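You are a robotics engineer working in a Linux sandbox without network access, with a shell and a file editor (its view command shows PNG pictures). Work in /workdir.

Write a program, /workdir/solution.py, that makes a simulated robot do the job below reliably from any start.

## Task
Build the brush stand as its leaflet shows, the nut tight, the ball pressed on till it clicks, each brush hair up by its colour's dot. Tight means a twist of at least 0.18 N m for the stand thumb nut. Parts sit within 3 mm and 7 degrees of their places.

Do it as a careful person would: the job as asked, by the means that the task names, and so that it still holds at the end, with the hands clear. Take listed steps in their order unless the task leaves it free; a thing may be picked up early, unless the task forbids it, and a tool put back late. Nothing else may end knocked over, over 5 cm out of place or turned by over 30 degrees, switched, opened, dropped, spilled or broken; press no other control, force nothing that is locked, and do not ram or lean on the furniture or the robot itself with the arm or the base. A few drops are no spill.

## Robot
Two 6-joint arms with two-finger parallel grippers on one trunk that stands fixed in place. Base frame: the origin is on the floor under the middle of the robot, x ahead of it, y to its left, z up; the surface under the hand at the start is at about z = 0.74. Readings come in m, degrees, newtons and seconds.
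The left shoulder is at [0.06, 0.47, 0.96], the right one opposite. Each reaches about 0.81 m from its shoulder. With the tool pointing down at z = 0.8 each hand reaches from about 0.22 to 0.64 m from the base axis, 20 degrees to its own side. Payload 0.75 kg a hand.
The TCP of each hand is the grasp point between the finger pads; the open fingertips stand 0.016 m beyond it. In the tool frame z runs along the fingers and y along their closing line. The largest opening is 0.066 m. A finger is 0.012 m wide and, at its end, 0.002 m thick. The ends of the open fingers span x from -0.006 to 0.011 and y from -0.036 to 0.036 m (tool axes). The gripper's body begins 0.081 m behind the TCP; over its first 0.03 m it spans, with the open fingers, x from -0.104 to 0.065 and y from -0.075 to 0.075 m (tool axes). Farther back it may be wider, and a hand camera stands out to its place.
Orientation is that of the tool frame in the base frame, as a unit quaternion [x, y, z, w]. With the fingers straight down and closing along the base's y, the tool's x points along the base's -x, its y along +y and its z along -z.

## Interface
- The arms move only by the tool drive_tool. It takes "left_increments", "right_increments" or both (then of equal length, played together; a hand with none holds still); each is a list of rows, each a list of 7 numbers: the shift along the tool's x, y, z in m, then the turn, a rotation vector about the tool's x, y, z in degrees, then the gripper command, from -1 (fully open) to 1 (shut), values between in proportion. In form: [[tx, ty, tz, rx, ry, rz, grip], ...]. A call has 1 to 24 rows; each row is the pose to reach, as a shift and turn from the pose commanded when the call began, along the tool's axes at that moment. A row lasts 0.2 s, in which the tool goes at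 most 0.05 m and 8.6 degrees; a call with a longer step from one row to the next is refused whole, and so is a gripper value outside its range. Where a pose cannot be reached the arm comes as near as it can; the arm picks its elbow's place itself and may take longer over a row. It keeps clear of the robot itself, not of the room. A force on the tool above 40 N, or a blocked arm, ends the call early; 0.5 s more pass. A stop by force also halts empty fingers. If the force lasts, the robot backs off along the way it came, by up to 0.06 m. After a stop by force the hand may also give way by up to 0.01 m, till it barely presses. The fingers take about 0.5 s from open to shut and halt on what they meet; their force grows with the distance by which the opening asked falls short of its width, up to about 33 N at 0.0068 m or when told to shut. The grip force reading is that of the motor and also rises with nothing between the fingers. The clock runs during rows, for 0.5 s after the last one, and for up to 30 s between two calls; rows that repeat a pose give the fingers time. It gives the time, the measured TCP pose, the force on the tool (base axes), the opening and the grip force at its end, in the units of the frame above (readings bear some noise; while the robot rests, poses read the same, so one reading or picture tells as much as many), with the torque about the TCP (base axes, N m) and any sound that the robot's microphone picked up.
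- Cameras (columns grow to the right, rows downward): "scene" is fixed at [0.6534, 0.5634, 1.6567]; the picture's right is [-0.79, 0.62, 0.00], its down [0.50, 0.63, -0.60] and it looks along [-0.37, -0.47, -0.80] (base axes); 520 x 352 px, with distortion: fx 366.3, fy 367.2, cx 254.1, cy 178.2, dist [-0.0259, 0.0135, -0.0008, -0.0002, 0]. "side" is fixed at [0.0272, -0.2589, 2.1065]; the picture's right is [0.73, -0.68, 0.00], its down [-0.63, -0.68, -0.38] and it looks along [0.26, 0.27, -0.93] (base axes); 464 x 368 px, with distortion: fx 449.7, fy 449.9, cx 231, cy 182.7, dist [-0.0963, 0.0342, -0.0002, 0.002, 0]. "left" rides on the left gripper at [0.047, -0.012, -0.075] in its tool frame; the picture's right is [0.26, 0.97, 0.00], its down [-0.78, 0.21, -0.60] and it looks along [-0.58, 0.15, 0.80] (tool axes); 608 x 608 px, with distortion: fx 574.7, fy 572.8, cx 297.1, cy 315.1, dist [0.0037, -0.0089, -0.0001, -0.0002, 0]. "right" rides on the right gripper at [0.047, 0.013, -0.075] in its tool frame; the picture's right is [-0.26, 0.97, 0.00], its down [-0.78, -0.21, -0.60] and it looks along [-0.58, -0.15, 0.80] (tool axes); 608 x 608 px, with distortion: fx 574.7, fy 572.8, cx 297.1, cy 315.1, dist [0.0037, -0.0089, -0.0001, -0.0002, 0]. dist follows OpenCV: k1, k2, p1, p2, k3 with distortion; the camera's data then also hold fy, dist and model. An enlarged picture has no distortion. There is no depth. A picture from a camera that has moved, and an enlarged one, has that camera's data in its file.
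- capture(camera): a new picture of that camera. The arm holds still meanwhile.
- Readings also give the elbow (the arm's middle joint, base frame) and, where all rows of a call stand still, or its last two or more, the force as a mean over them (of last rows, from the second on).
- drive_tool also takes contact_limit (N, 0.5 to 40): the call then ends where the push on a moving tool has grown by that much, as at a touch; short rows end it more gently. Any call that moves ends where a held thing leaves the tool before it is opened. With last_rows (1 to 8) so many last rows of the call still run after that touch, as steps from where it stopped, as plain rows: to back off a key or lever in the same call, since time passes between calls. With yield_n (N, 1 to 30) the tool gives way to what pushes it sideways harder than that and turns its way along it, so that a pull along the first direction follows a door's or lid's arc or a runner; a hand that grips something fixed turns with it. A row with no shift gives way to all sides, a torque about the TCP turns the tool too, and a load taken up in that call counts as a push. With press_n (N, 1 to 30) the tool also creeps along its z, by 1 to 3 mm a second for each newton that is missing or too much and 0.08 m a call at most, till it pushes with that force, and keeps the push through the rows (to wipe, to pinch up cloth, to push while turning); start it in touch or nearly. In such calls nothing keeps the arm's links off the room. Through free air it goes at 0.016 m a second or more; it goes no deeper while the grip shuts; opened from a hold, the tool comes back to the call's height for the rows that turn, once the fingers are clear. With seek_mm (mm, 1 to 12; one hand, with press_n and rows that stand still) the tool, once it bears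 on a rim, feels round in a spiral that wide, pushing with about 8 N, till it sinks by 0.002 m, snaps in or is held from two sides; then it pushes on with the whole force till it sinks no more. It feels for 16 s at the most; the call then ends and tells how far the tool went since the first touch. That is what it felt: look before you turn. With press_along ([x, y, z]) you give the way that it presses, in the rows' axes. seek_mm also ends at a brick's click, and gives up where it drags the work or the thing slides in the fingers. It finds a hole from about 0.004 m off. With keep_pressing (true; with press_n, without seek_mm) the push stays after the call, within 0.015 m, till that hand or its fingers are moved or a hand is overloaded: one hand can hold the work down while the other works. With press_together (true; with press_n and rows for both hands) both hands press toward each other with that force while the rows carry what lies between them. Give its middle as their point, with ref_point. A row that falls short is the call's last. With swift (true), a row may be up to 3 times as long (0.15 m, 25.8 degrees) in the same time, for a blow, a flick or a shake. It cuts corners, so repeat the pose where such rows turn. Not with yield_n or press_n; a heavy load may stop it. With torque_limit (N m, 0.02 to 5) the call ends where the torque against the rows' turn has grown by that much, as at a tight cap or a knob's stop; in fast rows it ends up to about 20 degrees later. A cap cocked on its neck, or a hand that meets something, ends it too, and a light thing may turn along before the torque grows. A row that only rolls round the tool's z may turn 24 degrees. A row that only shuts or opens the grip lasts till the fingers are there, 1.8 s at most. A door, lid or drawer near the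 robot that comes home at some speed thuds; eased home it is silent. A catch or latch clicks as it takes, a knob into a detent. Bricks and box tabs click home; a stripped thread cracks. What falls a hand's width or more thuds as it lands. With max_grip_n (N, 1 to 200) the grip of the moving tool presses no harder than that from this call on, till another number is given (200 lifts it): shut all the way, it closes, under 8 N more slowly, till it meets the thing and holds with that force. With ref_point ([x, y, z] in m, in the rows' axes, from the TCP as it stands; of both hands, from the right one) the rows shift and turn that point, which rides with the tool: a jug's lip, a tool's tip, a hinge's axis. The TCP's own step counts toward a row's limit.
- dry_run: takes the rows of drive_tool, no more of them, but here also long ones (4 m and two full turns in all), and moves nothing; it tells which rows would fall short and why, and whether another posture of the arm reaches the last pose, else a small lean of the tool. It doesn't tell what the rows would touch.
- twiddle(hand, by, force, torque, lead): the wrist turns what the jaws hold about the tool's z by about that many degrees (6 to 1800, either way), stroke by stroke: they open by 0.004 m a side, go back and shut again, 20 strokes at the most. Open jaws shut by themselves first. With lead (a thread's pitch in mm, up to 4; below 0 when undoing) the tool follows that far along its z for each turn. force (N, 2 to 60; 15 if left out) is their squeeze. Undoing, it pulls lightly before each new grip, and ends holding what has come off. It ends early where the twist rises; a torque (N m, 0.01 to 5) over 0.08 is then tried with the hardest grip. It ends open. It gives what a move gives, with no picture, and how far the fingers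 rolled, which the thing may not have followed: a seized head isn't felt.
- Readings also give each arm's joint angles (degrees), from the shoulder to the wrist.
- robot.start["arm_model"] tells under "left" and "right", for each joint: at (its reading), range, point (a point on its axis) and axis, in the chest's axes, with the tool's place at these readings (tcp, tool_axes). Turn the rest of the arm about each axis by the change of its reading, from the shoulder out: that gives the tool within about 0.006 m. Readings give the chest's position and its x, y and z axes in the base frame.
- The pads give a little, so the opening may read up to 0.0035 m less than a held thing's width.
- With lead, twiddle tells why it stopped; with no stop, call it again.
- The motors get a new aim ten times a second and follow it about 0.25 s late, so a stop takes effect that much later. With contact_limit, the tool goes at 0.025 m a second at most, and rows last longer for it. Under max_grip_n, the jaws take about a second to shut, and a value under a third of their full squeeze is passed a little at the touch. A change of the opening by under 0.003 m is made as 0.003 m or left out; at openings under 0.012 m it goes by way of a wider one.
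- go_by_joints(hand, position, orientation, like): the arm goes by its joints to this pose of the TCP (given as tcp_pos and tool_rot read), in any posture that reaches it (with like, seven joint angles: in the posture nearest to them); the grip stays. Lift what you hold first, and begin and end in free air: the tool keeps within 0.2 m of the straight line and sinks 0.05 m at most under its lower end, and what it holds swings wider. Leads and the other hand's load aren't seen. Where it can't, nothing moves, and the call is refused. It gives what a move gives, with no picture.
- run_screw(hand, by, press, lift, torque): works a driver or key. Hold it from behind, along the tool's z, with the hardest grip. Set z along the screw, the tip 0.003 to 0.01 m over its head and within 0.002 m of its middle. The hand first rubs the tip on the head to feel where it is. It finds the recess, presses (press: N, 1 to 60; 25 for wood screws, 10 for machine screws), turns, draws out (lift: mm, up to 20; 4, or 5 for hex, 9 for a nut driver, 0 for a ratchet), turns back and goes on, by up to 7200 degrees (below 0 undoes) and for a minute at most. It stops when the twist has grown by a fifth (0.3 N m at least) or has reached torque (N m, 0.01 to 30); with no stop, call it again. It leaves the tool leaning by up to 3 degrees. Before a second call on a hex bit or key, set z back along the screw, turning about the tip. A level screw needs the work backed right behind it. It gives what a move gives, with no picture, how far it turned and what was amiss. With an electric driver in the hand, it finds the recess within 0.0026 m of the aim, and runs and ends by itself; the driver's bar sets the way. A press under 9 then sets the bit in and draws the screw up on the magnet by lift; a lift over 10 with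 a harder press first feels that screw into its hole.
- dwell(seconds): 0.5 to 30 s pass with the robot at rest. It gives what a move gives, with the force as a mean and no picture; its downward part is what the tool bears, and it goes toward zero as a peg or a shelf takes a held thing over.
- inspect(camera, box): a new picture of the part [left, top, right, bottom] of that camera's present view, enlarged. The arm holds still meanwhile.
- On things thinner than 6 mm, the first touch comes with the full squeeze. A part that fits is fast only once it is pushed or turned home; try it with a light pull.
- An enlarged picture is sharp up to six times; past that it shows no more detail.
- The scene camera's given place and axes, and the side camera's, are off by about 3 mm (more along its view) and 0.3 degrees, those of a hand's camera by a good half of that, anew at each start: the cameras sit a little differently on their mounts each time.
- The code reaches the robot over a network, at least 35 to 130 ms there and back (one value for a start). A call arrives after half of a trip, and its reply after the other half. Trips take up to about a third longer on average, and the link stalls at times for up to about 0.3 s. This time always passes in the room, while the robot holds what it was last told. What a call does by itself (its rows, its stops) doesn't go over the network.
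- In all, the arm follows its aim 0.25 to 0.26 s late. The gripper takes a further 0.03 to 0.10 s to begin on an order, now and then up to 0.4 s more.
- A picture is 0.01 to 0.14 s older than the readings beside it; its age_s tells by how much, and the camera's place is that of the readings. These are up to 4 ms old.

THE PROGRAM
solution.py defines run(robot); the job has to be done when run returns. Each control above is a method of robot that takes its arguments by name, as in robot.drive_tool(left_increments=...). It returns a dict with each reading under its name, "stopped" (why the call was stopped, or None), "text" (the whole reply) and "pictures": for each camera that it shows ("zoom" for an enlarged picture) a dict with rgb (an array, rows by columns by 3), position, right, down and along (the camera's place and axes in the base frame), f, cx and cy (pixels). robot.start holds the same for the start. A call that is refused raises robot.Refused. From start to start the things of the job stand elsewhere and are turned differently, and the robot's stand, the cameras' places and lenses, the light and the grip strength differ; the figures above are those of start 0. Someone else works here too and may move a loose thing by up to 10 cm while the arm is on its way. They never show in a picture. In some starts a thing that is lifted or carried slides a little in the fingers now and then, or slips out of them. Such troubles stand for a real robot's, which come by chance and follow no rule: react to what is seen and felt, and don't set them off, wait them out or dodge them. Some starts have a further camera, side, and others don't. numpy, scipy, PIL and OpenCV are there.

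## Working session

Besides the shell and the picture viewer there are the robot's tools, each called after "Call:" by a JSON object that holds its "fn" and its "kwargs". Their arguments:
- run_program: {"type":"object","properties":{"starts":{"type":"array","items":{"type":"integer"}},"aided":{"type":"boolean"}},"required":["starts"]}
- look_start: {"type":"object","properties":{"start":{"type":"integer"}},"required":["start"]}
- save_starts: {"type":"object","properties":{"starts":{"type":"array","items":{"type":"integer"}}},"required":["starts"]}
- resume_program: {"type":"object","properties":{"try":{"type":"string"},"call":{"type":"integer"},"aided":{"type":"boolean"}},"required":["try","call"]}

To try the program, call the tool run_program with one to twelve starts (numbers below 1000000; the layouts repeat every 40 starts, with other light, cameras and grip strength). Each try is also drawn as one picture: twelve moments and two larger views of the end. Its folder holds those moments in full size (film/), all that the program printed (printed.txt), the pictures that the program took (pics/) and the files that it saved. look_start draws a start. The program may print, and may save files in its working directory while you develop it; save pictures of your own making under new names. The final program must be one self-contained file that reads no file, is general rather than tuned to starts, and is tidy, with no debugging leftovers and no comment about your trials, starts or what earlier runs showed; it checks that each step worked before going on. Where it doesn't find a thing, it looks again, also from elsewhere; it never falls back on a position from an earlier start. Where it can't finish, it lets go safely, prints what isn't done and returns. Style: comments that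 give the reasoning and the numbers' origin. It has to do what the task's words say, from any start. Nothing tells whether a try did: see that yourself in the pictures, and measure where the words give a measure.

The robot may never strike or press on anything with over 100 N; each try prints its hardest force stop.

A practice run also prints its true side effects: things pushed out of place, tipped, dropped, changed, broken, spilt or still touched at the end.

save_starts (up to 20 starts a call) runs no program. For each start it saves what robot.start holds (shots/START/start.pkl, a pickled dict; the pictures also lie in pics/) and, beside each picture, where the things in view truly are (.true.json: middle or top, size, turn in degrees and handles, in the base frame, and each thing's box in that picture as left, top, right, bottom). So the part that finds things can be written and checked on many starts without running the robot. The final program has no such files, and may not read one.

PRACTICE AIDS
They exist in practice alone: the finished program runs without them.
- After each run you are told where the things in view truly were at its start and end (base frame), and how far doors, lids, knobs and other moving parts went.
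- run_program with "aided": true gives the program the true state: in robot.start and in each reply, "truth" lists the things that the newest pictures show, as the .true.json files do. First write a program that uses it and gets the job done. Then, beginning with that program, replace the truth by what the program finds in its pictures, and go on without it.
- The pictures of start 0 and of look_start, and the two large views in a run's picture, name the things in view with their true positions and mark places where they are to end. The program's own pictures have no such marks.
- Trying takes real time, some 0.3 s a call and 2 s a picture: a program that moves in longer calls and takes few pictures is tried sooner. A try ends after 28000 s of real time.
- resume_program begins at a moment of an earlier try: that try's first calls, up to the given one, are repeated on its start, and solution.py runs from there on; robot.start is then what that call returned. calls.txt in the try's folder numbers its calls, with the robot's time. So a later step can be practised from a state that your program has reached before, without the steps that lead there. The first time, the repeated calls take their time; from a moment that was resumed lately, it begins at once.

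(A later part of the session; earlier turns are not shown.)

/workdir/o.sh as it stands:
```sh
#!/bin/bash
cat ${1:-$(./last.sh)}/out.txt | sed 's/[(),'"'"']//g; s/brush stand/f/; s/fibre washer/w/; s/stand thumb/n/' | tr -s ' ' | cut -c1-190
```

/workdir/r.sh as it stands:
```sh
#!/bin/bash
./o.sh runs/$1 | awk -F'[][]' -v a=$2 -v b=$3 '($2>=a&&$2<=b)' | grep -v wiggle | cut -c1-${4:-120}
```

```bash
cd /workdir && ./r.sh 048_start137 370 545 170; echo; ./r.sh 048_start139 410 490 170
```

```text
[370] measure 0.90/76 err [-0.3 -1.5 1.0] lean 0/T0 h 0.5
[370] DONE fit washer
[378] confirm thumb nut True 0.81 err [0.2 -1.2 0.3] lean 0/T0 cpu 3
[378] PLAN thumb nut right slant 18 strain 0.0 0.0 crowd 0.0 0.1 cpu 0
[381] measure 0.92/136 err [-0.0 -1.3 0.0] lean 0/T0 h -122.0
[384] measure 0.94/276 err [-0.1 -1.4 0.1] lean 1/T0 h -121.9
[387] picked 24.4 [32.5]
[388] STOPPED drive_tool stopped in row 8 right hand: the held thing left the tool; the commanded pose is now the measured one
[388] TROUBLE in travel : stopped in row 8 right hand: the held thing left the tool; the commanded pose is now the measured one []
[392] DONE recover
[401] confirm thumb nut False 0.14 err [95.9 -18.4 103.1] lean 42/T148 cpu 3
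[411] FIND cpu 2 missing [] [thumb nut err [-1.2 0.5 -3.6] lean 33/T148]
[418] confirm thumb nut True 0.72 err [-1.3 0.6 -2.9] lean 32/T148 cpu 3
[418] PLAN thumb nut left slant 40 strain 0.0 0.2 crowd 0.0 0.0 HALT [ 0.317 -0.145] lean 0 cpu 3
[423] measure 0.73/139 err [-1.6 0.7 -2.6] lean 32/T148 h -118.5
[426] measure 0.71/281 err [-1.5 0.8 -2.7] lean 33/T148 h -118.6
[429] picked 24.4 [32.9]
[431] TROUBLE in watch : the thumb nut has slipped [0.39 0.3 0.19]
[435] TROUBLE in watch : the thumb nut has slipped [0.33 0.34 0.19]
[440] TROUBLE in watch : the thumb nut has slipped [0.33 0.29 0.32]
[443] TROUBLE in watch : the thumb nut has slipped [0.38 0.3 0.32]
[444] STOPPED drive_tool stopped in row 9 left hand: the force on the tool changed by as much as was asked; the commanded pose now lies on the rows line as far along as t
[447] DONE recover
[489] FIND cpu 10 missing [] []
[489] DONE take_stock
[499] confirm thumb nut True 0.64 err [-0.3 -1.0 -0.1] lean 180/T180 cpu 3
[499] PLAN thumb nut left slant 160 shallow floor -1 strain 0.0 0.0 crowd 0.0 0.0 HALT [0.347 0.155] lean 180 cpu 109
[504] measure 0.60/144 err [-0.4 -1.1 -2.1] lean 180/T180 h -110.1
[507] measure 0.76/302 err [-0.2 -1.1 -1.8] lean 180/T180 h -109.8
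[511] picked 24.4 [32.2]
[513] watch 0.80/127 [ 0. 0.3 -1.1] [-0.5 0.8 -1.2] err [0.3 -0.7 -1.3] lean 179/T178
[515] home_in 1 [ 0.6 -1.7 -0.1]
[516] watch 0.90/128 [-0. 0.1 -0.3] [ 1.3 -0.9 3.7] err [0.2 -0.7 -0.6] lean 178/T177
[524] home_in 4 [-1.3 0.6 -0.5]
[525] watch 0.89/128 [ 0.3 -0.1 0. ] [0.2 0.1 0.6] err [-0.2 -0.6 -0.4] lean 179/T180
[526] lower True 1 calls 0.0 [-118.7 194.4]
[529] measure 0.82/163 err [-0.1 -1.0 -0.1] lean 180/T180 h -108.1
[540] confirm thumb nut True 0.64 err [-0.5 -0.6 0.2] lean 180/T180 cpu 2
[540] PLAN thumb nut left slant 160 shallow floor -1 strain 0.0 0.0 crowd 0.0 0.0 HALT [0.347 0.155] lean 180 cpu 105
[543] measure 0.61/142 err [-0.1 -1.0 -2.0] lean 180/T180 h -110.0

[414] confirm thumb nut True 0.80 err [1.1 -0.8 -0.3] lean 0/T0 cpu 3
[414] PLAN thumb nut left slant 26 strain 0.1 0.0 crowd 0.0 0.0 cpu 0
[420] measure 0.99/140 err [1.2 -0.7 0.3] lean 0/T0 h -121.7
[423] measure 0.96/272 err [1.0 -0.7 0.3] lean 0/T0 h -121.7
[426] picked 24.5 [33.0]
[427] STOPPED drive_tool stopped in row 6 left hand: the held thing left the tool; the commanded pose is now the measured one
[427] TROUBLE in travel : stopped in row 6 left hand: the held thing left the tool; the commanded pose is now the measured one []
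[431] DONE recover
[454] confirm thumb nut True 0.69 err [0.9 -0.7 -4.0] lean 0/T180 cpu 8
[454] PLAN thumb nut right slant 20 shallow floor 5 strain 0.1 0.0 crowd 0.5 0.0 HALT [ 0.309 -0.006] lean 0 cpu 11
[457] measure 0.86/135 err [0.3 -0.9 -3.6] lean 0/T180 h -125.6
[460] measure 0.86/274 err [0.1 -1.1 -3.6] lean 0/T180 h -125.6
[464] picked 24.5 [33.3]
[466] watch 0.77/76 [-0.1 0.3 -0. ] [-0.3 0.1 0.9] err [0.3 -1.7 -3.5] lean 1/T179
[472] home_in 3 [0.5 0.5 0.6]
[473] watch 0.75/76 [-0. -0.3 -0.2] [-0. 0.2 0.1] err [0.7 -1.6 -3.4] lean 0/T180
[474] lower True 1 calls -2.5 [-149.5 -15.9]
[477] measure 0.85/136 err [0.8 -1.6 -3.1] lean 0/T180 h -125.1
[486] confirm thumb nut True 0.71 err [1.2 -0.9 -3.9] lean 0/T180 cpu 2
[486] PLAN thumb nut right slant 20 shallow floor 5 strain 0.0 0.0 crowd 0.0 0.0 HALT [ 0.309 -0.006] lean 0 cpu 15
[489] measure 0.86/135 err [1.2 -1.6 -3.8] lean 0/T180 h -125.8
```

```bash
cd /workdir && cat src/e_arm.py; cat dev/dry.py
```

```text
# ---------------------------------------------------------------------------
# One arm: where it truly is, and moving it there without touching anything
# ---------------------------------------------------------------------------

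# How far the readings may be out, as standard deviations: six joint zeros, the
# shoulder's place (3) and lean (2), the camera's place (3) and turn (3) on the hand.
ERROR_SIZES = np.r_[[0.4 * DEG] * 3, [2 * DEG] * 3, [4 * MM] * 3, [0.5 * DEG] * 2, [1.5 * MM] * 3, [0.15 * DEG] * 3]
# A joint rests off its command by a sag per N m of weight, and stops short of
# it by a friction band (both from commands against readings in free air).
SAG = np.array([0, 0.165, 0.1, 0.75, 0.3, 0.7]) * DEG
BAND = np.array([0.08, 0.3, 0.3, 0.16, 0.19, 0.18]) * DEG
BAND_PER_LOAD = np.array([0, 0.065, 0.03, 0, 0, 0]) * DEG


class Trouble(Exception):
    """A step did not work; it may be tried again."""


@functools.lru_cache(maxsize=None)
def hand_balls(opening_mm, sign):
    """The hand as balls (x, y, z, radius) in the tool's frame, from pictures of it by the other hand."""
    balls = [(x, y, -86, 17) for x in (-11, 7) for y in range(-64, 65, 16)]
    balls += [(0, 0, -115, 36), (0, 0, -150, 32), (0, 0, -180, 32), (0, 0, -205, 32)]
    balls += [(-38, 0, -114, 15), (-68, 0, -120, 28), (-90, 0, -112, 28)]
    balls += [(35, -8 * sign, -90, 9), (54, -13 * sign, -82, 14)]
    balls += [(x, sense * (opening_mm / 2 + 14), -64, 14) for x in (-13, 3, 19) for sense in (-1, 1)]
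    balls = list(np.array(balls) * MM)
    for sense, height in itertools.product((-1, 1), (16, 13, 9, 5, 0, -5, -11, -17, -24, -31, -39, -47, -55)):
        corners = finger_corners(opening_mm * MM, sense, height * MM)
        for start, end in zip(corners, np.roll(corners, 1, axis=0)):
            count = math.ceil(norm(end - start) / (7 * MM))
            balls += [(*point, 0) for point in np.linspace(start, end, count, endpoint=False)]
    return np.array(balls)


def gap(balls, things):
    """The least distance from these balls to those things."""
    least = 1.0
    for thing in things:
        local = (balls[:, :3] - thing.frame[:3, 3]) @ thing.frame[:3, :3]
        near = ((local - thing.shape.middle) ** 2).sum(1) < (thing.shape.size + balls[:, 3] + min(least, 0.03)) ** 2
        if near.any():
            least = min(least, (thing.shape.distance(local[near]) - balls[near, 3]).min())
    return least


class Arm:
    def __init__(self, robot, side, obstacles):
        self.robot, self.side, self.obstacles = robot, side, obstacles
        self.sign = 1 if side == "left" else -1
        self.senses = np.array([-self.sign, 1, 1, -self.sign, 1, -self.sign])
        start = robot.start
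        self.shoulder = np.round(np.add(start["chest position"], start["arm_model"][side]["point"][1]), 3)
        self.set_errors(np.zeros(len(ERROR_SIZES)))
        self.heard_snap = False
        self.read(start)
        self.mount = inverse(self.reported) @ camera_pose(start["pictures"][side])
        self.mount_doubt = 4 * MM
        self.gains = np.ones(3)
        self.other = None
        self.grip = -1.0
        self.load, self.in_hand = None, None
        self.command, self.aim, self.trend = self.joints, self.joints, np.zeros(6)
        self.command_known = False
        self.unlucky = []

    # -- where the arm is

    def read(self, reply):
        self.reported = pose(Rotation.from_quat(reply[f"{self.side}_tool_rot"]).as_matrix(),
                             reply[f"{self.side}_tcp_pos"])
        self.joints = np.delete(reply[f"{self.side}_joint angles"], 2) * DEG * self.senses
        self.opening = reply[f"{self.side}_grip_width"]
        self.twist = reply[f"{self.side}_moment"][2]
        self.heard_snap |= "snap" in str(reply.get("heard"))

    def set_errors(self, errors):
        self.errors = errors
        self.base = pose(turn([*errors[9:11], 0]), self.shoulder + errors[6:9])

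    def nominal(self, joints):
        return shifted(links(joints)[0], self.shoulder)

    def forward(self, joints):
        return self.base @ links(joints + self.errors[:6])[0]

    def corrected(self, reported, joints):
        """The true pose for a reported one; the pose reading is finer than the joints'."""
        return self.forward(joints) @ inverse(self.nominal(joints)) @ reported

    @property
    def tool(self):
        return self.corrected(self.reported, self.joints)

    @property
    def true_mount(self):
        return nudged(self.mount, self.errors[11:])

    # -- planning

    def solutions(self, tool):
        return [read for joints in postures(inverse(self.base) @ tool) if spare(read := joints - self.errors[:6]) > 0]

    def reach(self, tool, near=None):
        """The posture for a pose, nearest to near or else least twisted; None if there is none."""
        near = np.zeros(6) if near is None else near
        return min(self.solutions(tool), key=lambda joints: abs(joints - near).sum(), default=None)

    def straight(self, joints, goal, step=5 * MM):
        """Postures along the straight way from these joints to a pose; None if the arm can't follow it."""
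        start = self.forward(joints)
        move = difference(goal, start)
        count = max(1, math.ceil(max(norm(move[:3]), 0.1 * norm(move[3:])) / step))
        path = [joints]
        for k in range(1, count + 1):
            path.append(self.reach(nudged(start, move * k / count), path[-1]))
            # A jump means that the wrist flips or passes its straight, singular posture.
            if path[-1] is None or abs(path[-1] - path[-2]).max() > 4 * DEG + 1.2 * DEG * step / MM:
                return None
        return path[1:]

    def arc(self, joints, centre, angle):
        """Postures that turn the tool about the upright through centre, as far as the arm can follow."""
        start, path = self.forward(joints), [joints]
        for part in np.linspace(0, angle, math.ceil(abs(angle) / (6 * DEG)) + 1)[1:]:
            step = self.straight(path[-1], pose(about_z(part), centre) @ shifted(start, -centre), 15 * MM)
            if step is None:
                break
            path += step
        return path[1:]

    def looking(self, target, distance, azimuth, tilt, roll=0.0, row=-0.22):
        """The pose that shows the target in the upper part of the picture, clear of the fingers."""
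        rotation = tool_axes(azimuth, tilt, roll)
        return pose(rotation, target - rotation @ apply(self.mount, distance * unit(np.array([0, row, 1.0]))))

    def balls(self, joints, opening=None, carried=None):
        """Arm, hand and what it carries (a shape and its pose in the hand) as balls in the room."""
        tool, elbow, wrist, _ = links(joints + self.errors[:6])
        hand = hand_balls(round((self.opening if opening is None else opening) / MM), self.sign)
        if carried:
            hand = np.vstack([hand, np.pad(apply(carried[1], carried[0].skin), ((0, 0), (0, 1)))])
        limbs = np.vstack([np.linspace(0 * elbow, elbow, 6), np.linspace(elbow, wrist, 10)])
        points = apply(self.base, np.vstack([apply(tool, hand[:, :3]), limbs]))
        return np.c_[points, np.r_[hand[:, 3], [0.045] * 6, [0.032] * 10]]

    def bulk(self, joints):
        return Thing(f"{self.side} arm", Cluster(self.balls(joints, carried=self.carried)), np.eye(4))

    def surroundings(self):
        """All that the arm must keep off, the other arm included."""
        return self.obstacles() + [self.other.bulk(self.other.joints)]

    @property
    def carried(self):
        return (self.load.shape, self.in_hand) if self.load else None

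    def route(self, goal):
        """Corners of a free way to a posture; None if none is found.

        The direct way is tried first, then ways with the shoulder raised. Failing
        these, two trees of chance steps grow from the ends into open air till they meet.
        """
        def room(joints):
            return gap(self.balls(joints, carried=self.carried), things)

        @functools.lru_cache(maxsize=None)
        def clear(a, b):
            a, b = np.array(a), np.array(b)
            count = 2 + int(abs(b - a) @ (0.6, 0.6, 0.45, 0.2, 0.22, 0.12) / 0.015)
            for joints in np.linspace(a, b, count)[np.argsort(np.arange(count) % 5, kind="stable")]:
                # Lagging joints stray by a centimetre, so keep 2 cm, but less where an end is that tight.
                place = self.forward(joints)[:3, 3]
                if room(joints) < min(0.02, *(there - MM + 0.15 * norm(place - end) for end, there in ends)):
                    return False
            return True

        def free(*corners):
            return all(clear(tuple(a), tuple(b)) for a, b in itertools.pairwise(sparing_wrist(corners)))

        def branch(tree):
            return max(tree, key=lambda node: node[0] + chance.normal(0, 0.01))[1]

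        things, start, chance = self.surroundings(), self.joints, np.random.default_rng(0)
        ends = [(self.forward(end)[:3, 3], min(room(end), max(room(bent(end, end)), 5 * MM))) for end in (start, goal)]
        lifts = np.pad([(0, 0), (-7, 0), (-14, 8), (-22, 4), (-38, 18)], ((0, 0), (1, 3))) * DEG
        for a, b in sorted(itertools.product(range(5), repeat=2), key=sum):
            if free(*(way := [start, *np.clip([start + lifts[a], goal + lifts[b]], LOWEST, HIGHEST), goal])):
                return sparing_wrist(way)[1:]
        trees = [(0, [start])], [(0, [goal])]
        for _, tree in itertools.product(range(500), trees):
            path = branch(tree)
            step = chance.uniform(0.1, 1) * chance.normal(lifts[1], np.array([12, 10, 15, 25, 20, 30]) * DEG)
            if free(path[-1], joints := np.clip(path[-1] + step, LOWEST, HIGHEST)):
                tree.append((min(room(joints), 0.04) + 0.1 * min(self.forward(joints)[2, 3] - TABLE, 0.35), path + [joints]))
                early, late = (branch(side) for side in trees)
                if free(early[-1], late[-1]):
                    rest, way = early + late[::-1], [start]
                    while len(rest) > 1:
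                        rest = next(rest[k:] for k in range(len(rest) - 1, 0, -1) if k == 1 or free(rest[0], rest[k]))
                        way.append(rest[0])
                    return sparing_wrist(way)[1:]
        return None

    # -- moving

    def jump(self, goal):
        """Go to a near posture by the joints. Unlike rows, this needs no knowledge of the last command."""
        joints = goal - SAG * gravity_torques(goal)
        tool = self.nominal(joints)
        self.check(joints, self.robot.go_by_joints(
            hand=self.side, position=tool[:3, 3].tolist(), orientation=Rotation.from_matrix(tool[:3, :3]).as_quat().tolist(),
            like=np.insert(joints * self.senses / DEG, 2, 0).tolist()))
        self.aim, self.command_known = goal, True

    def check(self, command, reply):
        """Take in a move's reply. If it stopped, fell short or took another posture, the command is unknown."""
        self.read(reply)
        self.command = command
        if reply["stopped"] or "out of reach" in reply["text"] or abs(self.joints - command).max() > 20 * DEG:
            self.command, self.aim, self.command_known = self.joints, self.joints, False
            raise Trouble(reply["stopped"] or f"the {self.side} arm did not get there")

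    def follow(self, path, pace=1.0, rest=2, push=0.0, **options):
        """Drive through these postures, leading each joint by its sag and friction.

        push is a force with which the fingertips are to bear down.
        """
        commands = [self.command]
        for joints in path:
            step = joints - self.aim
            self.trend = np.where(abs(step) > 0.02 * DEG, np.sign(step), self.trend)
            self.aim = joints
            load = gravity_torques(joints, push)
            goal = joints - SAG * load + self.trend * (BAND + BAND_PER_LOAD * abs(load))
            commands += self.rows_between(commands[-1], goal, pace)
        self.send(commands[1:] + commands[-1:] * rest, **options)

    def rows_between(self, start, goal, pace):
        """A joint move cut into rows that keep under a row's 0.05 m and 8.6 degrees."""
        count = 1
        while True:
            rows = np.linspace(start, goal, count + 1)
            poses = [self.nominal(joints) for joints in rows]
            steps = np.linalg.norm(np.reshape([difference(a, b) for a, b in zip(poses, poses[1:])], (-1, 2, 3)), axis=2)
            excess = max(*steps.max(0) / (0.04, 8 * DEG), abs(goal - start).max() / count / (14 * DEG)) / pace
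            if excess <= 1:
                return list(rows[1:])
            count = math.ceil(count * excess)

    def send(self, commands, **options):
        for begin in range(0, len(commands), 24):
            batch = commands[begin:begin + 24]
            back = inverse(self.nominal(self.command))
            steps = [back @ self.nominal(joints) for joints in batch]
            rows = [[*step[:3, 3].tolist(), *(turn_vector(step) / DEG).tolist(), self.grip] for step in steps]
            self.check(batch[-1], self.robot.drive_tool(**{f"{self.side}_increments": rows}, **options))

    def travel(self, goal):
        """Go to a posture through free air. Rows can't bend the wrist through straight, so that is left to a jump."""
        if not self.command_known:
            self.jump(self.joints)
        corners = [] if np.allclose(goal, self.aim) else self.route(goal)
        if corners is None:
            raise Trouble(f"no free way for the {self.side} arm")
        for _, (corner, *rest) in itertools.groupby(corners, key=lambda joints: joints[4] > 0):
            if corner[4] * self.aim[4] < 0:
                self.jump(corner)
            self.follow([corner, *rest], pace=0.8)

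    def slide(self, goal, step=5 * MM, **options):
        """Go straight to a pose, a step to a row."""
        path = self.straight(self.aim, goal, step)
        if path is None:
            raise Trouble(f"the {self.side} arm can't go straight there")
        self.follow(path, **options)

    @property
    def aimed(self):
        return self.forward(self.aim)

    def move_to(self, goal, step=5 * MM, **options):
        """Slide to a pose, allowing for the amount by which the tool now misses its aim."""
        self.slide(nudged(goal, difference(self.aimed, self.tool)), step, **options)

    def move_by(self, shift, step=5 * MM, **options):
        self.slide(shifted(self.aimed, shift), step, **options)

    def home_in(self, goal, tolerance):
        """Bring the load to a pose from above.

        Each arrival scatters by half a millimetre, and friction spoils small corrections.
        So it arrives anew, always from the same side, until one arrival is good.
        """
        aim = goal @ inverse(self.in_hand)
        run_up = 12 * MM * Z + 4 * MM * np.cross(Z, unit(goal[:3, 3] - self.shoulder))
        for attempt in range(1, 11):
            self.slide(shifted(aim, run_up), 7 * MM, rest=0)
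            self.slide(aim, 3 * MM, rest=0)
            here = self.tool @ self.in_hand
            miss = difference(goal, here)
            if max(norm(miss[:2]) / tolerance, abs(miss[2]) / (2.5 * MM), norm(miss[3:]) / (1.5 * DEG)) < 0.4 + 0.07 * attempt:
                return
            aim = nudged(here, miss * max(1 / attempt, 0.4)) @ inverse(here) @ aim

    def wiggle(self, radius):
        """Once round a small level circle, which frees the joints' friction and a part on a chamfer."""
        ring = [shifted(self.aimed, shift) for shift in circle(0 * Z, radius, 8)[0]]
        self.follow([joints for goal in ring if (joints := self.reach(goal, self.aim)) is not None] + [self.aim])

    def park(self):
        """Draw back in front of the own shoulder, out of the other arm's way."""
        self.travel(self.reach(pose(tool_axes(0, 0), self.shoulder + (0.2, 0, 0.12))))

    def open(self, width=WIDEST):
        grip = float(max(1 - 2 * width / WIDEST, -1))
        if grip != self.grip:
            self.grip = grip
            self.send([self.command] * 2)

    def shut(self):
        self.grip = 1.0
        self.send([self.command] * 4)

    def holds(self, part):
        """Whether the shut fingers stand as wide as the part; their pads give by up to 3.5 mm."""
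        return self.grip == 1 and -4.5 * MM < self.opening - part.width < 1.5 * MM

    # -- looking

    def look(self):
        return View(self.robot.capture(camera=self.side)["pictures"][self.side], self)

    def look_closely(self, point, radius):
        """An enlarged picture of a ball of this radius about the point."""
        picture = self.robot.start["pictures"][self.side]
        width = picture["rgb"].shape[1]
        local = apply(inverse(self.tool @ self.true_mount), point)
        scale = picture["f"] / max(local[2], 0.02)
        # Six times is as much as the camera resolves.
        half = int(np.clip(radius * scale, width / 12, width / 2))
        x, y = np.clip(local[:2] * scale + (picture["cx"], picture["cy"]), half, width - half).astype(int).tolist()
        reply = self.robot.inspect(camera=self.side, box=[x - half, y - half, x + half, y + half])
        return View(reply["pictures"]["zoom"], self)


"""dry run of the planning from a logged state: dry.py RUN name call"""
from rp import *
import sys,time
def dry(job):
    def carry(start,end=None):
        p=start.part
        if end is None: p.frame=job.halts(p,0)[0]
        else: p.frame=end.frame
        p.taken=True
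        if job.at_stand(p.frame): p.frame=shifted(p.frame,-p.drop*Z)
        print('  carry',p.name,start.arm.side,round(start.grip.slant),'->',p.frame[:3,3].round(3),'HOME' if job.in_place(p) else 'halt','%.1f'%(start.strain+start.crowding),'%.0fs'%time.process_time(),flush=True)
    job.carry=carry; job.locate=lambda p:None; job.locate_stand=job.review=job.recover=job.take_stock=lambda:None
if __name__=='__main__':
    R=Replay(sys.argv[1]); job,a=R.load([k for k in R.notes if k['name']==sys.argv[2] and k['state']['n']>=int(sys.argv[3])][0]); dry(job)
    if not job.ball.fitted: print(job.persist(job.fit,job.ball))
    job.fit_brushes(); print(job.undone())
```

```bash
cd /workdir && cat src/c_shapes.py src/d_vision.py
```

```text
# ---------------------------------------------------------------------------
# Shapes: what a thing looks like from anywhere, and the room it takes
# ---------------------------------------------------------------------------

def circle(centre, radius, count, axes=(X, Y)):
    """Points and tangents round a circle."""
    angles = (np.arange(count)[:, None] + 0.5) * 2 * math.pi / count
    outward = np.cos(angles) * axes[0] + np.sin(angles) * axes[1]
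    return centre + radius * outward, np.cos(angles) * axes[1] - np.sin(angles) * axes[0]


def line(start, end, count):
    """Points and tangents along a line; the ends are left out, for corners blur."""
    return start + np.linspace(0.12, 0.88, count)[:, None] * (end - start), np.tile(unit(end - start), (count, 1))


def around(corners, count):
    """Evenly spaced points and tangents round a polygon."""
    sides = np.roll(corners, -1, axis=0) - corners
    ends = np.cumsum(np.linalg.norm(sides, axis=1))
    along = (np.arange(count) + 0.5) / count * ends[-1]
    side = np.searchsorted(ends, along)
    return (corners + sides)[side] - (ends[side] - along)[:, None] * unit(sides)[side], unit(sides)[side]


def square(half, height):
    return [np.array([x * half, y * half, height]) for x, y in ((1, 1), (-1, 1), (-1, -1), (1, -1))]


def square_edges(half, height, count=10):
    corners = square(half, height)
    return [line(corners[k - 1], corners[k], count) for k in range(4)]


def station(index, radius, height):
    """One of the eight places round the post; they lie half a step off its flats."""
    return radius * level((22.5 + 45 * index) * DEG) + height * Z


def station_circles(radius, height, size, count=14):
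    return [circle(station(k, radius, height), size, count) for k in range(8)]


class Turned:
    """A turned part: its profile as (radius, height) in mm, anticlockwise from below.

    The origin is the middle of its underside. sharp is the stretch of the
    profile that shows clear limbs and, unless told otherwise, a rim at each
    corner; marks are further edges on the part. A smooth part is convex and
    shows only its silhouette and marks.
    """

    CELL = 0.2 * MM
    BORDER = 15 * MM

    def __init__(self, profile, marks=(), sharp=slice(None), rims=True, smooth=False):
        self.profile = np.array(profile, float) * MM
        self.smooth = smooth
        self.sharp = [] if smooth else self.profile[sharp]
        self.mesh = np.vstack([circle(z * Z, r, 32)[0] for r, z in self.profile]) if smooth else None
        self.radius, self.height = self.profile.max(0)
        self.middle = 0.5 * self.height * Z
        self.size = math.hypot(self.radius, self.height / 2)
        self.edges = list(marks) + [circle(z * Z, r, 72 if r > 20 * MM else 44 if r > 5.5 * MM else 14)
                                    for r, z in self.sharp if r > 0 and rims]
        rings = np.vstack([np.linspace(a, b, 1 + int(norm(b - a) / (8 * MM)), endpoint=False)
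                           for a, b in zip(self.profile, np.roll(self.profile, -1, axis=0))])
        self.skin = np.vstack([circle(z * Z, r, 4 + int(r / (1.2 * MM)))[0] for r, z in rings])
        columns, rows = ((self.profile.max(0) + [self.BORDER, 2 * self.BORDER]) / self.CELL).astype(int)
        filled = np.zeros((rows, columns), np.uint8)
        cv2.fillPoly(filled, [np.round((self.profile + [0, self.BORDER]) / self.CELL).astype(np.int32)], 1)
        self.depths = self.CELL * (cv2.distanceTransform(1 - filled, cv2.DIST_L2, 5)
                                   - np.maximum(cv2.distanceTransform(filled, cv2.DIST_L2, 5) - 1, 0))
        self.tops = np.where(filled.any(0), self.CELL * (rows - 1 - filled[::-1].argmax(0)) - self.BORDER, -1)

    def top(self, points):
        """The height of its top over or under points; far below where it has none."""
        across = np.hypot(points[..., 0], points[..., 1]) / self.CELL
        return self.tops[np.minimum(across.astype(int), len(self.tops) - 1)]

    def distance(self, points):
        """How far points are from the surface; below zero inside."""
        across = np.hypot(points[..., 0], points[..., 1]) / self.CELL
        up = (points[..., 2] + self.BORDER) / self.CELL
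        row, column = np.clip(up, 0, len(self.depths) - 1), np.minimum(across, self.depths.shape[1] - 1)
        beyond = self.CELL * np.hypot(across - column, up - row)
        return self.depths[(row + 0.5).astype(int), (column + 0.5).astype(int)] + beyond

    def hides(self, points, eye):
        """Which points this shape hides from the eye."""
        rays = eye - points
        flat = np.maximum((rays[:, :2] ** 2).sum(1), 1e-12)
        nearest = -(points[:, :2] * rays[:, :2]).sum(1) / flat
        half = np.sqrt(np.maximum(nearest ** 2 + (self.radius ** 2 - (points[:, :2] ** 2).sum(1)) / flat, 0))
        ends = (np.array([[0], [self.height]]) - points[:, 2]) / np.where(rays[:, 2] == 0, 1e-12, rays[:, 2])
        enters = np.maximum.reduce([nearest - half, ends.min(0), 0 * half])
        leaves = np.minimum.reduce([nearest + half, ends.max(0), 0 * half + 1])
        crossing = enters < leaves
        along = enters[crossing, None] + np.linspace(0.02, 0.98, 24) * (leaves - enters)[crossing, None]
        samples = points[crossing, None] + along[..., None] * rays[crossing, None]
        crossing[crossing] = (self.distance(samples) < -0.5 * self.CELL).any(1)
        return crossing

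    def outline(self, eye):
        """Points and tangents of all edges and limbs as from the eye, and which of them show."""
        edges = list(self.edges)
        if self.smooth:
            rays = (self.mesh - eye) @ swing(Z, self.middle - eye)
            corners = self.mesh[cv2.convexHull(np.float32(rays[:, :2] / rays[:, 2:]), returnPoints=False)[:, 0]]
            edges.append(around(corners, 90))
        real = [True] * len(edges)
        for (r0, z0), (r1, z1) in zip(self.sharp, self.sharp[1:]):
            if z1 > z0 and r0 > 0 and r1 > 0:
                cosine = (r0 + (r1 - r0) * (eye[2] - z0) / (z1 - z0)) / max(math.hypot(*eye[:2]), 1e-9)
                for sense in (-1, 1):
                    side = level(heading(eye) + sense * math.acos(np.clip(cosine, -1, 1)))
                    count = 12 if z1 - z0 > 17 * MM else 6 if z1 - z0 > 3.5 * MM else 2
                    edges.append(line(r0 * side + z0 * Z, r1 * side + z1 * Z, count))
                    real.append(abs(cosine) < 0.95)
        points, tangents = (np.vstack(column) for column in zip(*edges))
        return points, tangents, np.repeat(real, [len(edge[0]) for edge in edges]) & ~self.hides(points, eye)


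class Group:
    """Several things taken as one shape, in the frame of the first."""

    def __init__(self, things):
        self.members = [(thing.shape, inverse(things[0].frame) @ thing.frame) for thing in things]
        self.middle, self.radius = things[0].shape.middle, things[0].shape.radius

    def outline(self, eye):
        columns = []
        for shape, place in self.members:
            points, tangents, shown = shape.outline(apply(inverse(place), eye))
            points = apply(place, points)
            for other, there in self.members:
                if other is not shape:
                    shown &= ~other.hides(apply(inverse(there), points), apply(inverse(there), eye))
            columns.append((points, tangents @ place[:3, :3].T, shown))
        return [np.concatenate(column) for column in zip(*columns)]


class Block:
    """A box about its middle."""

    def __init__(self, sides):
        self.half = np.array(sides) / 2
        self.middle = np.zeros(3)
        self.size = norm(self.half)

    def distance(self, points):
        beyond = abs(points) - self.half
        return np.linalg.norm(np.maximum(beyond, 0), axis=-1) + np.minimum(beyond.max(-1), 0)

    def top(self, points):
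        return np.where((abs(points[..., :2]) < self.half[:2]).all(-1), self.half[2], -1)

    def hides(self, points, eye):
        # A millimetre is taken off each side, so that what lies against the box stays in sight.
        slabs = (np.array([[[-1]], [[1]]]) * (self.half - MM) - points) / (eye - points + 1e-12)
        return np.maximum(slabs.min(0).max(1), 0) < np.minimum(slabs.max(0).min(1), 1)


class Slab(Block):
    """A box that things lie on. It hides nothing, so a guess that is a little low keeps its whole outline."""

    def hides(self, points, eye):
        return np.zeros(len(points), bool)


class Cluster:
    """An arm as an obstacle to the other: its balls, the mere points among them thinned out.

    They are made 15 mm fatter, for near itself the robot would steer off the commanded path.
    """

    middle, size = np.zeros(3), 9.0

    def __init__(self, balls):
        self.balls = np.vstack([balls[balls[:, 3] > 0] + (0, 0, 0, 15 * MM), balls[balls[:, 3] == 0][::5] + (0, 0, 0, 5 * MM)])

    def distance(self, points):
        return (cdist(points, self.balls[:, :3]) - self.balls[:, 3]).min(1)


class Thing:
    """A shape with a name, a paint and, once it has been seen, a place. The fingers may come close to some."""

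    def __init__(self, name, shape, frame=None, close=False, paint=None):
        self.name, self.shape, self.frame, self.close, self.paint = name, shape, frame, close, paint
        self.slender = isinstance(shape, Turned) and shape.height > 10 * shape.radius

    @property
    def middle(self):
        return apply(self.frame, self.shape.middle)

    @property
    def axis(self):
        return self.frame[:3, 2]


# ---------------------------------------------------------------------------
# Pictures, and fitting shapes to their edges
# ---------------------------------------------------------------------------

def camera_pose(picture):
    axes = np.c_[picture["right"], picture["down"], picture["along"]]
    return pose(Rotation.from_matrix(axes).as_matrix(), picture["position"])


def finger_corners(opening, sense, height):
    """The corners of one finger's cross-section at this height along the tool's z.

    The tip is centred 2.7 mm off the TCP and the finger flares by 0.3 mm per
    mm behind it, as its outline in the hand cameras shows.
    """
    back = FINGER_TIP - height
    half = 5.6 * MM + 0.3 * back
    inner, outer = opening / 2 + 0.02 * back, opening / 2 + 2.7 * MM + 0.31 * back
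    return np.array([(FINGER_MIDDLE + x, sense * y, height)
                     for x, y in ((-half, inner), (half, inner), (half, outer), (-half, outer))])


class View:
    """A hand camera's picture with its calibrated pose.

    The lens distorts by about a tenth of a pixel, so it is taken as a pinhole.
    """

    def __init__(self, picture, arm):
        self.rgb = np.ascontiguousarray(picture["rgb"], np.uint8)
        self.focal = np.array([picture["f"], picture.get("fy") or picture["f"]])
        self.centre = np.array([picture["cx"], picture["cy"]])
        self.arm, self.joints, self.opening = arm, arm.joints, arm.opening
        self.reported = camera_pose(picture) @ inverse(arm.mount)
        self.grains, self.paints = {}, None
        self.relocate()

    def relocate(self):
        """Take up the arm's latest calibration and blank out its fingers."""
        self.frame = self.arm.corrected(self.reported, self.joints) @ self.arm.true_mount
        self.eye = self.frame[:3, 3]
        self.free = np.zeros(self.rgb.shape[:2], np.uint8)
        self.free[4:-4, 4:-4] = 1
        self.blank_fingers(self.frame @ inverse(self.arm.true_mount), self.opening)

    def blank_fingers(self, tool, opening):
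        band = int(2 * self.arm.mount_doubt * self.scale(tool[:3, 3])) + 1
        for sense in (-1, 1):
            corners = np.vstack([finger_corners(opening, sense, z) for z in (FINGER_TIP, -55 * MM)])
            hull = cv2.convexHull(self.pixels(apply(tool, corners)).astype(np.int32))
            cv2.fillPoly(self.free, [hull], 0)
            cv2.polylines(self.free, [hull], True, 0, min(band, 100))

    def pixels(self, points):
        local = (points - self.eye) @ self.frame[:3, :3]
        return self.centre + self.focal * local[..., :2] / np.maximum(local[..., 2:], 1e-3)

    def rays(self, pixels):
        flat = (np.asarray(pixels, float) - self.centre) / self.focal
        return unit(np.concatenate([flat, np.ones_like(flat[..., :1])], -1) @ self.frame[:3, :3].T)

    def at_height(self, pixels, height):
        rays = self.rays(pixels)
        return self.eye + rays * (height - self.eye[2]) / np.minimum(rays[..., 2:], -1e-3)

    def scale(self, point):
        """Pixels per metre at this point."""
        return self.focal[0] / max(float((point - self.eye) @ self.frame[:3, 2]), 1e-3)

    def shows(self, pixels):
        return self.at(self.free, pixels) > 0

    def sees(self, points, others):
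        """Which points are in the picture and not hidden by those other things."""
        shown = self.shows(self.pixels(points))
        rays = unit(points - self.eye)
        for other in others:
            towards = other.middle - self.eye
            if ((rays @ towards) ** 2 > towards @ towards - other.shape.size ** 2).any():
                back = inverse(other.frame)
                shown &= ~other.shape.hides(apply(back, points), apply(back, self.eye))
        return shown

    def colours(self, pixels):
        return sample(self.rgb, pixels)

    def balance(self, board):
        """Take out colour cast and exposure, with the board as a grey card: its commonest colour."""
        pixels = self.pixels(apply(board, grid(BOARD_SIDES, 20 * MM).reshape(-1, 3)))
        colours = self.colours(pixels[self.shows(pixels)])
        alike = cdist(colours, colours) < 22
        if len(colours) > 60 and alike.sum(1).max() > 0.35 * len(colours):
            self.arm.gains = BOARD_GREY / np.maximum(colours[alike[alike.sum(1).argmax()]].mean(0), 1)
        hue, saturation, value = cv2.split(hsv(cv2.blur(self.rgb, (3, 3)) * np.float32(self.arm.gains)))
        self.paints = sum(np.uint16(1 << bit) * ((abs(wrap(hue - middle, 360)) <= spread) & (palest <= saturation)
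                                                 & (saturation <= fullest) & (darkest <= value) & (value <= brightest))
                          for bit, (middle, spread, palest, fullest, darkest, brightest) in enumerate(PAINTS.values()))

    def painted(self, paint, pixels=None):
        """Whether the balanced picture shows this paint, at these pixels or at all of them."""
        return (self.paints if pixels is None else self.at(self.paints, pixels)) & (1 << list(PAINTS).index(paint)) > 0

    def at(self, image, pixels):
        limit = np.array(image.shape[1::-1]) - 1
        column, row = np.moveaxis(np.clip(pixels + 0.5, 0, limit).astype(int), -1, 0)
        return image[row, column]

    def edge_directions(self, shrink):
        """At each pixel of the shrunk picture, twice its edge's angle as a complex number up to 1 long."""
        if shrink not in self.grains:
            small, free = (cv2.resize(image.astype(np.float32), None, fx=1 / shrink, fy=1 / shrink,
                                      interpolation=cv2.INTER_AREA) for image in (self.rgb, self.free))
            slopes = (cv2.Sobel(small, -1, 1, 0) + 1j * cv2.Sobel(small, -1, 0, 1)) / 8
            # Faint and strong edges count alike, once well above the grain.
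            field = (slopes ** 2).sum(2) / ((abs(slopes) ** 2).sum(2) + 6.0 ** 2) * (free > 0.9)
            self.grains[shrink] = gaussian_filter(field.astype(np.complex64), 0.7)
        return self.grains[shrink]

    def outline(self, shape, frame, others=()):
        """The shape's visible edge points: in space, in the picture, and their normals there."""
        points, tangents, shown = shape.outline(apply(inverse(frame), self.eye))
        points, tangents = apply(frame, points[shown]), tangents[shown] @ frame[:3, :3].T
        pixels = self.pixels(points)
        shown = self.sees(points, others)
        along = unit(self.pixels(points + 0.1 * MM * tangents) - pixels)
        return points[shown], pixels[shown], np.c_[-along[shown, 1], along[shown, 0]]


def hsv(rgb):
    """Hue in degrees, saturation and value from 0 to 1, for colours in the last axis."""
    rgb = np.asarray(rgb, np.float32)
    return cv2.cvtColor(rgb.reshape(1, -1, 3) / 255, cv2.COLOR_RGB2HSV).reshape(rgb.shape)


def sample(image, pixels):
    """The image's values between its pixels."""
    limit = np.array(image.shape[1::-1]) - 1.001
    pixels = np.clip(pixels, 0, limit)
    whole = pixels.astype(int)
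    x, y = whole[..., 0], whole[..., 1]
    u, v = (pixels - whole)[..., :1], (pixels - whole)[..., 1:]
    return ((image[y, x] * (1 - u) + image[y, x + 1] * u) * (1 - v)
            + (image[y + 1, x] * (1 - u) + image[y + 1, x + 1] * u) * v)


def edge_offsets(view, pixels, normals, reach):
    """How far along its normal each point finds an edge, and how clear that is (0 to 1)."""
    steps = np.arange(-reach - 2, reach + 3)
    across = pixels[:, None] + steps[:, None] * normals[:, None]
    tangents = np.c_[normals[:, 1], -normals[:, 0]][:, None]
    profile = sum(view.colours(across + shift * tangents) for shift in (-1.3, 0, 1.3)) / 3
    slope = np.linalg.norm(profile[:, 2:] - profile[:, :-2], axis=2) / 2
    before, here, after = slope[:, :-2], slope[:, 1:-1], slope[:, 2:]
    # Grain makes slopes of up to about 2 levels a pixel; a ripple beside a
    # far stronger edge is the camera's sharpening.
    peak = (here >= before) & (here > after) & (here > 2.0) & view.shows(across[:, 2:-2])
    peak &= here > 0.35 * cv2.dilate(slope, np.ones((1, 7)))[:, 1:-1]
    clearness = peak * here / (here + 6.0)
    best = np.argmax(clearness * np.exp(-0.5 * (steps[2:-2] / (0.8 * reach)) ** 2), axis=1)
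    before, here, after, clearness = (a[np.arange(len(best)), best] for a in (before, here, after, clearness))
    return best - reach + 0.5 * (after - before) / np.maximum(2 * here - before - after, 1e-6), clearness


def match(shape, frame, view, reach, others=(), normal=None):
    """Slide a guess by up to reach to where its outline best matches the picture: (score, frame).

    It slides in the plane with this normal, or else across the line of sight.
    """
    middle = apply(frame, shape.middle)
    _, pixels, normals = view.outline(shape, frame, others)
    # About 25 pixels to the radius forgive a guess that is a few per cent or degrees out.
    shrink = max(1, round(view.scale(middle) * min(max(shape.radius, 10 * MM), 22 * MM) / 25))
    field = view.edge_directions(shrink)
    steps = int(min(reach * view.scale(middle) / shrink, 70)) + 1
    scores = np.zeros((2 * steps + 1,) * 2)
    padded = np.pad(field, steps + 1)
    for (x, y), phase in zip(((pixels + 0.5) / shrink).astype(int) + 1, (normals[:, 0] - 1j * normals[:, 1]) ** 2):
        scores += (padded[y:y + 2 * steps + 1, x:x + 2 * steps + 1] * phase).real
    offset = (np.array(np.unravel_index(scores.argmax(), scores.shape)[::-1]) - steps) * shrink
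    ray = view.rays(view.pixels(middle) + offset)
    normal = ray if normal is None else normal
    moved = view.eye + ray * ((middle - view.eye) @ normal) / (ray @ normal)
    return scores.max() / max(len(pixels), 40), shifted(frame, moved - middle)


class Fit:
    """A shape's pose fitted to the edges in one or more views.

    doubt is the guess's standard deviation: three shifts and three turns
    along the given axes, about the given pivot in the shape. support tells
    what share of the visible outline lies on an edge.

    Each view may show the shape shifted a little; slips are the shifts to begin
    with. Along the line of sight that is because the radius is known only to
    0.15 mm. Across it, the readings are good to 0.2 mm, and the calibration to
    0.4 mm more for each 0.1 m that a camera is away from the middle of all.
    """

    def __init__(self, shape, guess, views, doubt, others=(), axes=None, pivot=None, reach=6, slips=0):
        pivot = shape.middle if pivot is None else pivot
        spin = np.kron(np.eye(2), np.eye(3) if axes is None else axes)
        sights = np.array([apply(guess, shape.middle) - view.eye for view in views])
        slips, slack = slips + 0 * sights, 0.2 * MM + 0.004 * norm(sights.std(0))
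        prior = block_diag(spin @ np.diag(np.asarray(doubt, float) ** -2) @ spin.T,
                           *(np.linalg.inv(slack ** 2 * np.eye(3) + np.outer(depth, depth)) for depth in sights * 0.15 * MM / shape.radius))
        start = here = guess @ pose(position=pivot)
        for width in (reach, reach, 0.7 * reach, 0.5 * reach, 0.35 * reach, 2, 2, 2):
            width = max(2, round(width))
            slopes, offsets, clearness = zip(*(self.measure(shape, shifted(here, slip), pivot, view, others, width)
                                               for view, slip in zip(views, slips)))
            slopes = np.c_[np.vstack(slopes), block_diag(*(slope[:, :3] for slope in slopes))]
            offsets, clearness = np.concatenate(offsets), np.concatenate(clearness)
            moved, step = np.r_[difference(here, start), slips.ravel()], np.zeros(len(prior))
            for tolerance in (0.7 * width, 0.45 * width, 0.3 * width):
                misses = offsets - slopes @ step
                # An edge point is good to about half a pixel.
                weights = clearness / (1 + (misses / tolerance) ** 2) ** 2 / 0.5 ** 2
                information = slopes.T @ (slopes * weights[:, None]) + prior
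                step = np.linalg.solve(information, slopes.T @ (weights * offsets) - prior @ moved)
            here, slips = nudged(here, step[:6]), slips + step[6:].reshape(-1, 3)
        self.frame, self.covariance = here @ pose(position=-pivot), np.linalg.inv(information)[:6, :6]
        self.count, self.slip = len(offsets), np.linalg.norm(np.cross(slips, unit(sights)), axis=1).max() / slack
        self.hits = float((np.minimum(2 * clearness, 1) * (abs(offsets - slopes @ step) < 1.0)).sum())
        self.support = self.hits / max(self.count, 20)

    @staticmethod
    def measure(shape, here, pivot, view, others, width):
        """For each point of the outline: how its offset changes with the pose, that offset, and its clearness."""
        points, pixels, normals = view.outline(shape, here @ pose(position=-pivot), others)
        if not len(points):
            return np.zeros((0, 6)), np.zeros(0), np.zeros(0)
        depth = (points - view.eye) @ view.frame[:3, 2]
        local = np.c_[normals * view.focal, -(normals * (pixels - view.centre)).sum(1)] / depth[:, None]
        slope = local @ view.frame[:3, :3].T
        offsets, clearness = edge_offsets(view, pixels, normals, width)
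        return np.c_[slope, np.cross(points - here[:3, 3], slope)], np.where(clearness > 0, offsets, 0), clearness
```

```bash
cd /workdir && cat dev/t_dbg.py | head -120; cat dev/all.py | head -60
```

```text
_N=[0]
def show(v,shape,fr,text='',others=()):
    im=v.rgb.copy()
    for c in cv2.findContours(v.free,1,1)[0]: cv2.polylines(im,[c],True,(0,160,255),1)
    if shape is not None and fr is not None:
        P,px,n=v.outline(shape,fr,others)
        if len(px):
            o,c=edge_offsets(v,px,n,2)
            for u,oo,cc in zip(px,o,c): cv2.circle(im,(int(u[0]*16),int(u[1]*16)),28,(0,255,0) if cc>0 and abs(oo)<1 else (255,0,255),-1,cv2.LINE_AA,4)
    text='%d %s'%(v.call,text)
    cv2.putText(im,text,(8,30),0,1,(0,0,0),5);cv2.putText(im,text,(8,30),0,1,(255,255,0),2)
    cv2.imwrite('dbg_%04d_%s.jpg'%(v.call,text.split()[1]),cv2.resize(im,(608,608))[...,::-1],[1,80])
def state(job):
    return dict(n=Log.n,foot=job.foot.frame,job={k:getattr(job,k) for k in('board','tight','clicked','foot_doubtful')},fix=[(t.name,t.shape.half*2,t.frame,t.close,t.paint) for t in job.fixtures],
        parts=[dict(frame=p.frame,fitted=p.fitted,close=p.close,doubtful=p.doubtful,taken=p.taken) for p in job.parts],
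        arms=[dict({k:getattr(a,k) for k in('errors','mount','mount_doubt','gains','grip','in_hand','command','aim','trend','command_known','heard_snap','joints','reported','opening')},load=a.load and job.parts.index(a.load)) for a in job.arms])
def set_state(job,st):
    job.foot.frame=st['foot']; job.fixtures=[Thing(n,(Slab if n in('table','board') else Block)(s),f,c,p) for n,s,f,c,p in st['fix']]; job.__dict__.update(st['job'])
    for p,s in zip(job.parts,st['parts']): p.__dict__.update(s)
    for a,s in zip(job.arms,st['arms']):
        a.__dict__.update(s); a.set_errors(a.errors); a.load=None if s['load'] is None else job.parts[s['load']]
def restore(robot,run,n):
    """the job as it was on entering the first traced method at call n of that run"""
    log=pickle.load(open('/workdir/runs/%s/log.pkl'%run,'rb'))
    robot.start=dict(robot.start,**{k:log[0][2][k] for k in('chest position','arm_model')}); 
    robot.start['pictures']={c:dict(p,rgb=np.zeros((608,608,3),np.uint8)) for c,p in log[0][2]['pictures'].items()}
    robot.log[0]=('start',{},robot.strip(robot.start))
    job=Job(robot); set_state(job,[l[1]['state'] for l in log if l[0]=='note' and l[1].get('state',{}).get('n')==n][0]); return job
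_F=[]; _fit=Fit.__init__
def _f(s,shape,guess,views,doubt,others=(),**k): _fit(s,shape,guess,views,doubt,others,**k); s.args=(shape,views,others); _F.append(s)
Fit.__init__=_f
_view=View.__init__
def _v(s,p,a): _view(s,p,a); s.call=Log.n
View.__init__=_v
_T={}
def vs_truth(job,p,frame):
    for l in job.robot.log[-12:]:
        for t in l[2].get('truth') or (): _T[t['name']]=t
    t=[t for k,t in _T.items() if p.name.replace(' brush','-handled') in k]; f=_T.get('brush stand foot')
    if frame is None: return 'None'
    own='lean %.0f'%(between(frame[:3,2],Z)/DEG)+(' yaw %.1f'%(wrap(heading(frame[:,0]),90*DEG)/DEG) if p.keyed else '')
    if not t or not f: return own+' at %s'%((apply(frame,p.shape.middle)-job.foot.frame[:3,3])*1e3).round().astype(int).tolist()
    o=(job.foot.frame[:3,3]-f['centre'])*(1,1,0)
    return 'err %s %s/T%s'%(((apply(frame,p.shape.middle)-o-t[0]['centre'])*1e3).round(1).tolist(),own,t[0]['tilt'])+(',%.0f'%wrap(t[0]['yaw'],90) if p.keyed else '')
def trace(cls,name,after=None,note=True):
    old=getattr(cls,name)
    def new(s,*a,**k):
        if note: s.robot.note(name=name,args=[getattr(x,'name',None) or getattr(getattr(x,'part',None),'name',None) or getattr(x,'side',None) or ([v.call for v in x] if isinstance(x,list) and isinstance(x[0],View) else None) for x in a],state=state(s))
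        _F.clear(); t=time.process_time(); n=Log.n; before=[x.in_hand for x in getattr(s,'arms',())]
        try: r=old(s,*a,**k)
        except (Trouble,ValueError,cv2.error) as e:
            if not isinstance(e,Trouble) and not hasattr(e,'told'):
                import traceback; say('EXCEPTION',traceback.format_exc()[-600:])
            if not hasattr(e,'told'):
                e.told=1; say('TROUBLE in',name,':',e,[round(f.support,2) for f in _F[-3:]])
                if _F and name in('measure','watch','stand_shift'):
                    f=max(_F,key=lambda f:f.hits); [show(v,f.args[0],f.frame,'BAD '+name,f.args[2]) for v in f.args[1]]
            raise
        if after: after(s,r,*a,**k,cpu=time.process_time()-t,n=Log.n-n,before=before)
        return r
    setattr(cls,name,new)
def _the(frame): return [f for f in _F if np.allclose(f.frame[:3,:3],frame[:3,:3],atol=1e-9)][-1]
def _m(s,r,part,views,*a,**k):
    f=_the(part.frame); say('  measure %.2f/%d'%(f.support,f.count),vs_truth(s,part,f.frame),'h %.1f'%((f.frame-s.place_of(part))[2,3]*1e3)); [show(v,part.shape,f.frame,'measure %.2f'%f.support,f.args[2]) for v in views[-1-(views[0].arm is not views[-1].arm):]]
def _w(s,r,arm,views,before,**k):
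    f=_the(arm.load.frame); d=difference(arm.in_hand,before[s.arms.index(arm)])
    say('  watch %.2f/%d'%(f.support,f.count),'SLID' if f is not _F[0] else '',(d[:3]*1e3).round(1),(d[3:]/DEG).round(1),vs_truth(s,arm.load,f.frame)); [show(v,arm.load.shape,f.frame,'watch %.2f'%f.support,f.args[2]) for v in views]
def _s(s,r,view,**k): f=_F[-1]; say('  stand %.2f/%d'%(f.support,f.count),(r*1e3).round(1))
def _c(s,r,part,cpu,n,**k):
    if n: f=_F[-1] if not r else _the(part.frame); say(' confirm',part.name,r,'%.2f'%f.support,vs_truth(s,part,f.frame),'cpu %.0f'%cpu); [show(v,part.shape,f.frame,'confirm',f.args[2]) for v in f.args[1]]
def _p(s,r,part,cpu,**k):
    if r is None: return say('NO PLAN',part.name,'cpu %.0f'%cpu)
    if len(r)==1: return say('PLAN LAST RESORT',part.name,r[0].arm.side,'askew %.2f strain %.1f crowd %.1f cpu %.0f'%(r[0].hold[2,1],r[0].strain,r[0].crowding,cpu))
    a,b=r; say('PLAN',part.name,a.arm.side,'slant',a.grip.slant,'shallow'*a.grip.shallow,'floor %.0f'%(a.grip.floor*1e3)*(a.grip.floor!=part.floor),'strain %.1f %.1f crowd %.1f %.1f'%(a.strain,b.strain,a.crowding,b.crowding),'' if norm((b.frame-s.place_of(part))[:2,3])<.005 else 'HALT %s lean %.0f'%(b.frame[:2,3].round(3),between(b.frame[:3,2],Z)/DEG),'cpu %.0f'%cpu)
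def _find(s,r,parts,views,*a,cpu,**k): say('FIND cpu %.0f'%cpu,'missing',[p.name for p in parts if p.frame is None],[(p.name,vs_truth(s,p,p.frame)) for p in parts if len(parts)==1])
trace(Job,'measure',_m); trace(Job,'watch',_w); trace(Job,'stand_shift',_s); trace(Job,'confirm',_c); trace(Job,'plan',_p); trace(Job,'find',_find)
trace(Job,'pick',lambda s,r,st,**k: say('  picked %.1f'%(st.arm.opening*1e3),[l[2][st.arm.side+'_finger_force'] for l in s.robot.log[-1:]]))
trace(Job,'lower',lambda s,r,arm,h,n,**k: say('  lower',r,n,'calls','%.1f'%(((arm.tool@arm.in_hand)[2,3]-h)*1e3),(difference(arm.tool@arm.in_hand,s.place_of(arm.load))[:2]*1e3).round(1)))
trace(Job,'stroke',lambda s,r,*a,**k: say('  stroke %.2f'%r),False)
trace(Arm,'home_in',lambda s,r,g,t,n,**k: say('  home_in',n//2,(difference(g,s.tool@s.in_hand)[:3]*1e3).round(1)),False)
trace(Arm,'wiggle',lambda s,r,*a,**k: say('  wiggle'),False)
trace(Arm,'travel',None,False)
trace(Job,'locate_stand',lambda s,r,**k: say(' locate_stand %.2f'%_F[-1].support,s.foot.frame[:2,3]*1e3))
trace(Job,'survey',lambda s,r,**k: say('survey',s.foot.frame[:2,3]*1e3))
trace(Job,'locate_stand',lambda s,r,**k: say('holes',[vs_truth(s,p,p.frame) for p in(s.sockets,s.guide)],'%.1f'%(heading(s.foot.frame[:,0])/DEG)))
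for _n in('fit','tighten','true_up','press_ball','recover','take_stock','review'): trace(Job,_n,lambda s,r,*a,_n=_n,**k: say('DONE',_n,*[p.name for p in a[:1]]))
for _n in('place','approach','locate','hover','let_go','post_watcher','stance_at','put_down'): trace(Job,_n)
trace(Job,'hole_shift',lambda s,r,*a,**k: say('  hole %.2f'%_F[-1].support,(r*1e3).round(1)))
import off,glob
off.load(*sorted(f[9:] for f in glob.glob('/workdir/src/[c-y]_*.py')))
from off import *
def calibrated(d):
    V,arms,log=views_of(d); e,foot=pickle.load(open(d+'/cal.pkl','rb'))
    for k in arms: arms[k].set_errors(e[k]); arms[k].mount_doubt=2*MM
    for v in V: v.relocate()
    return V,arms,log,foot
```

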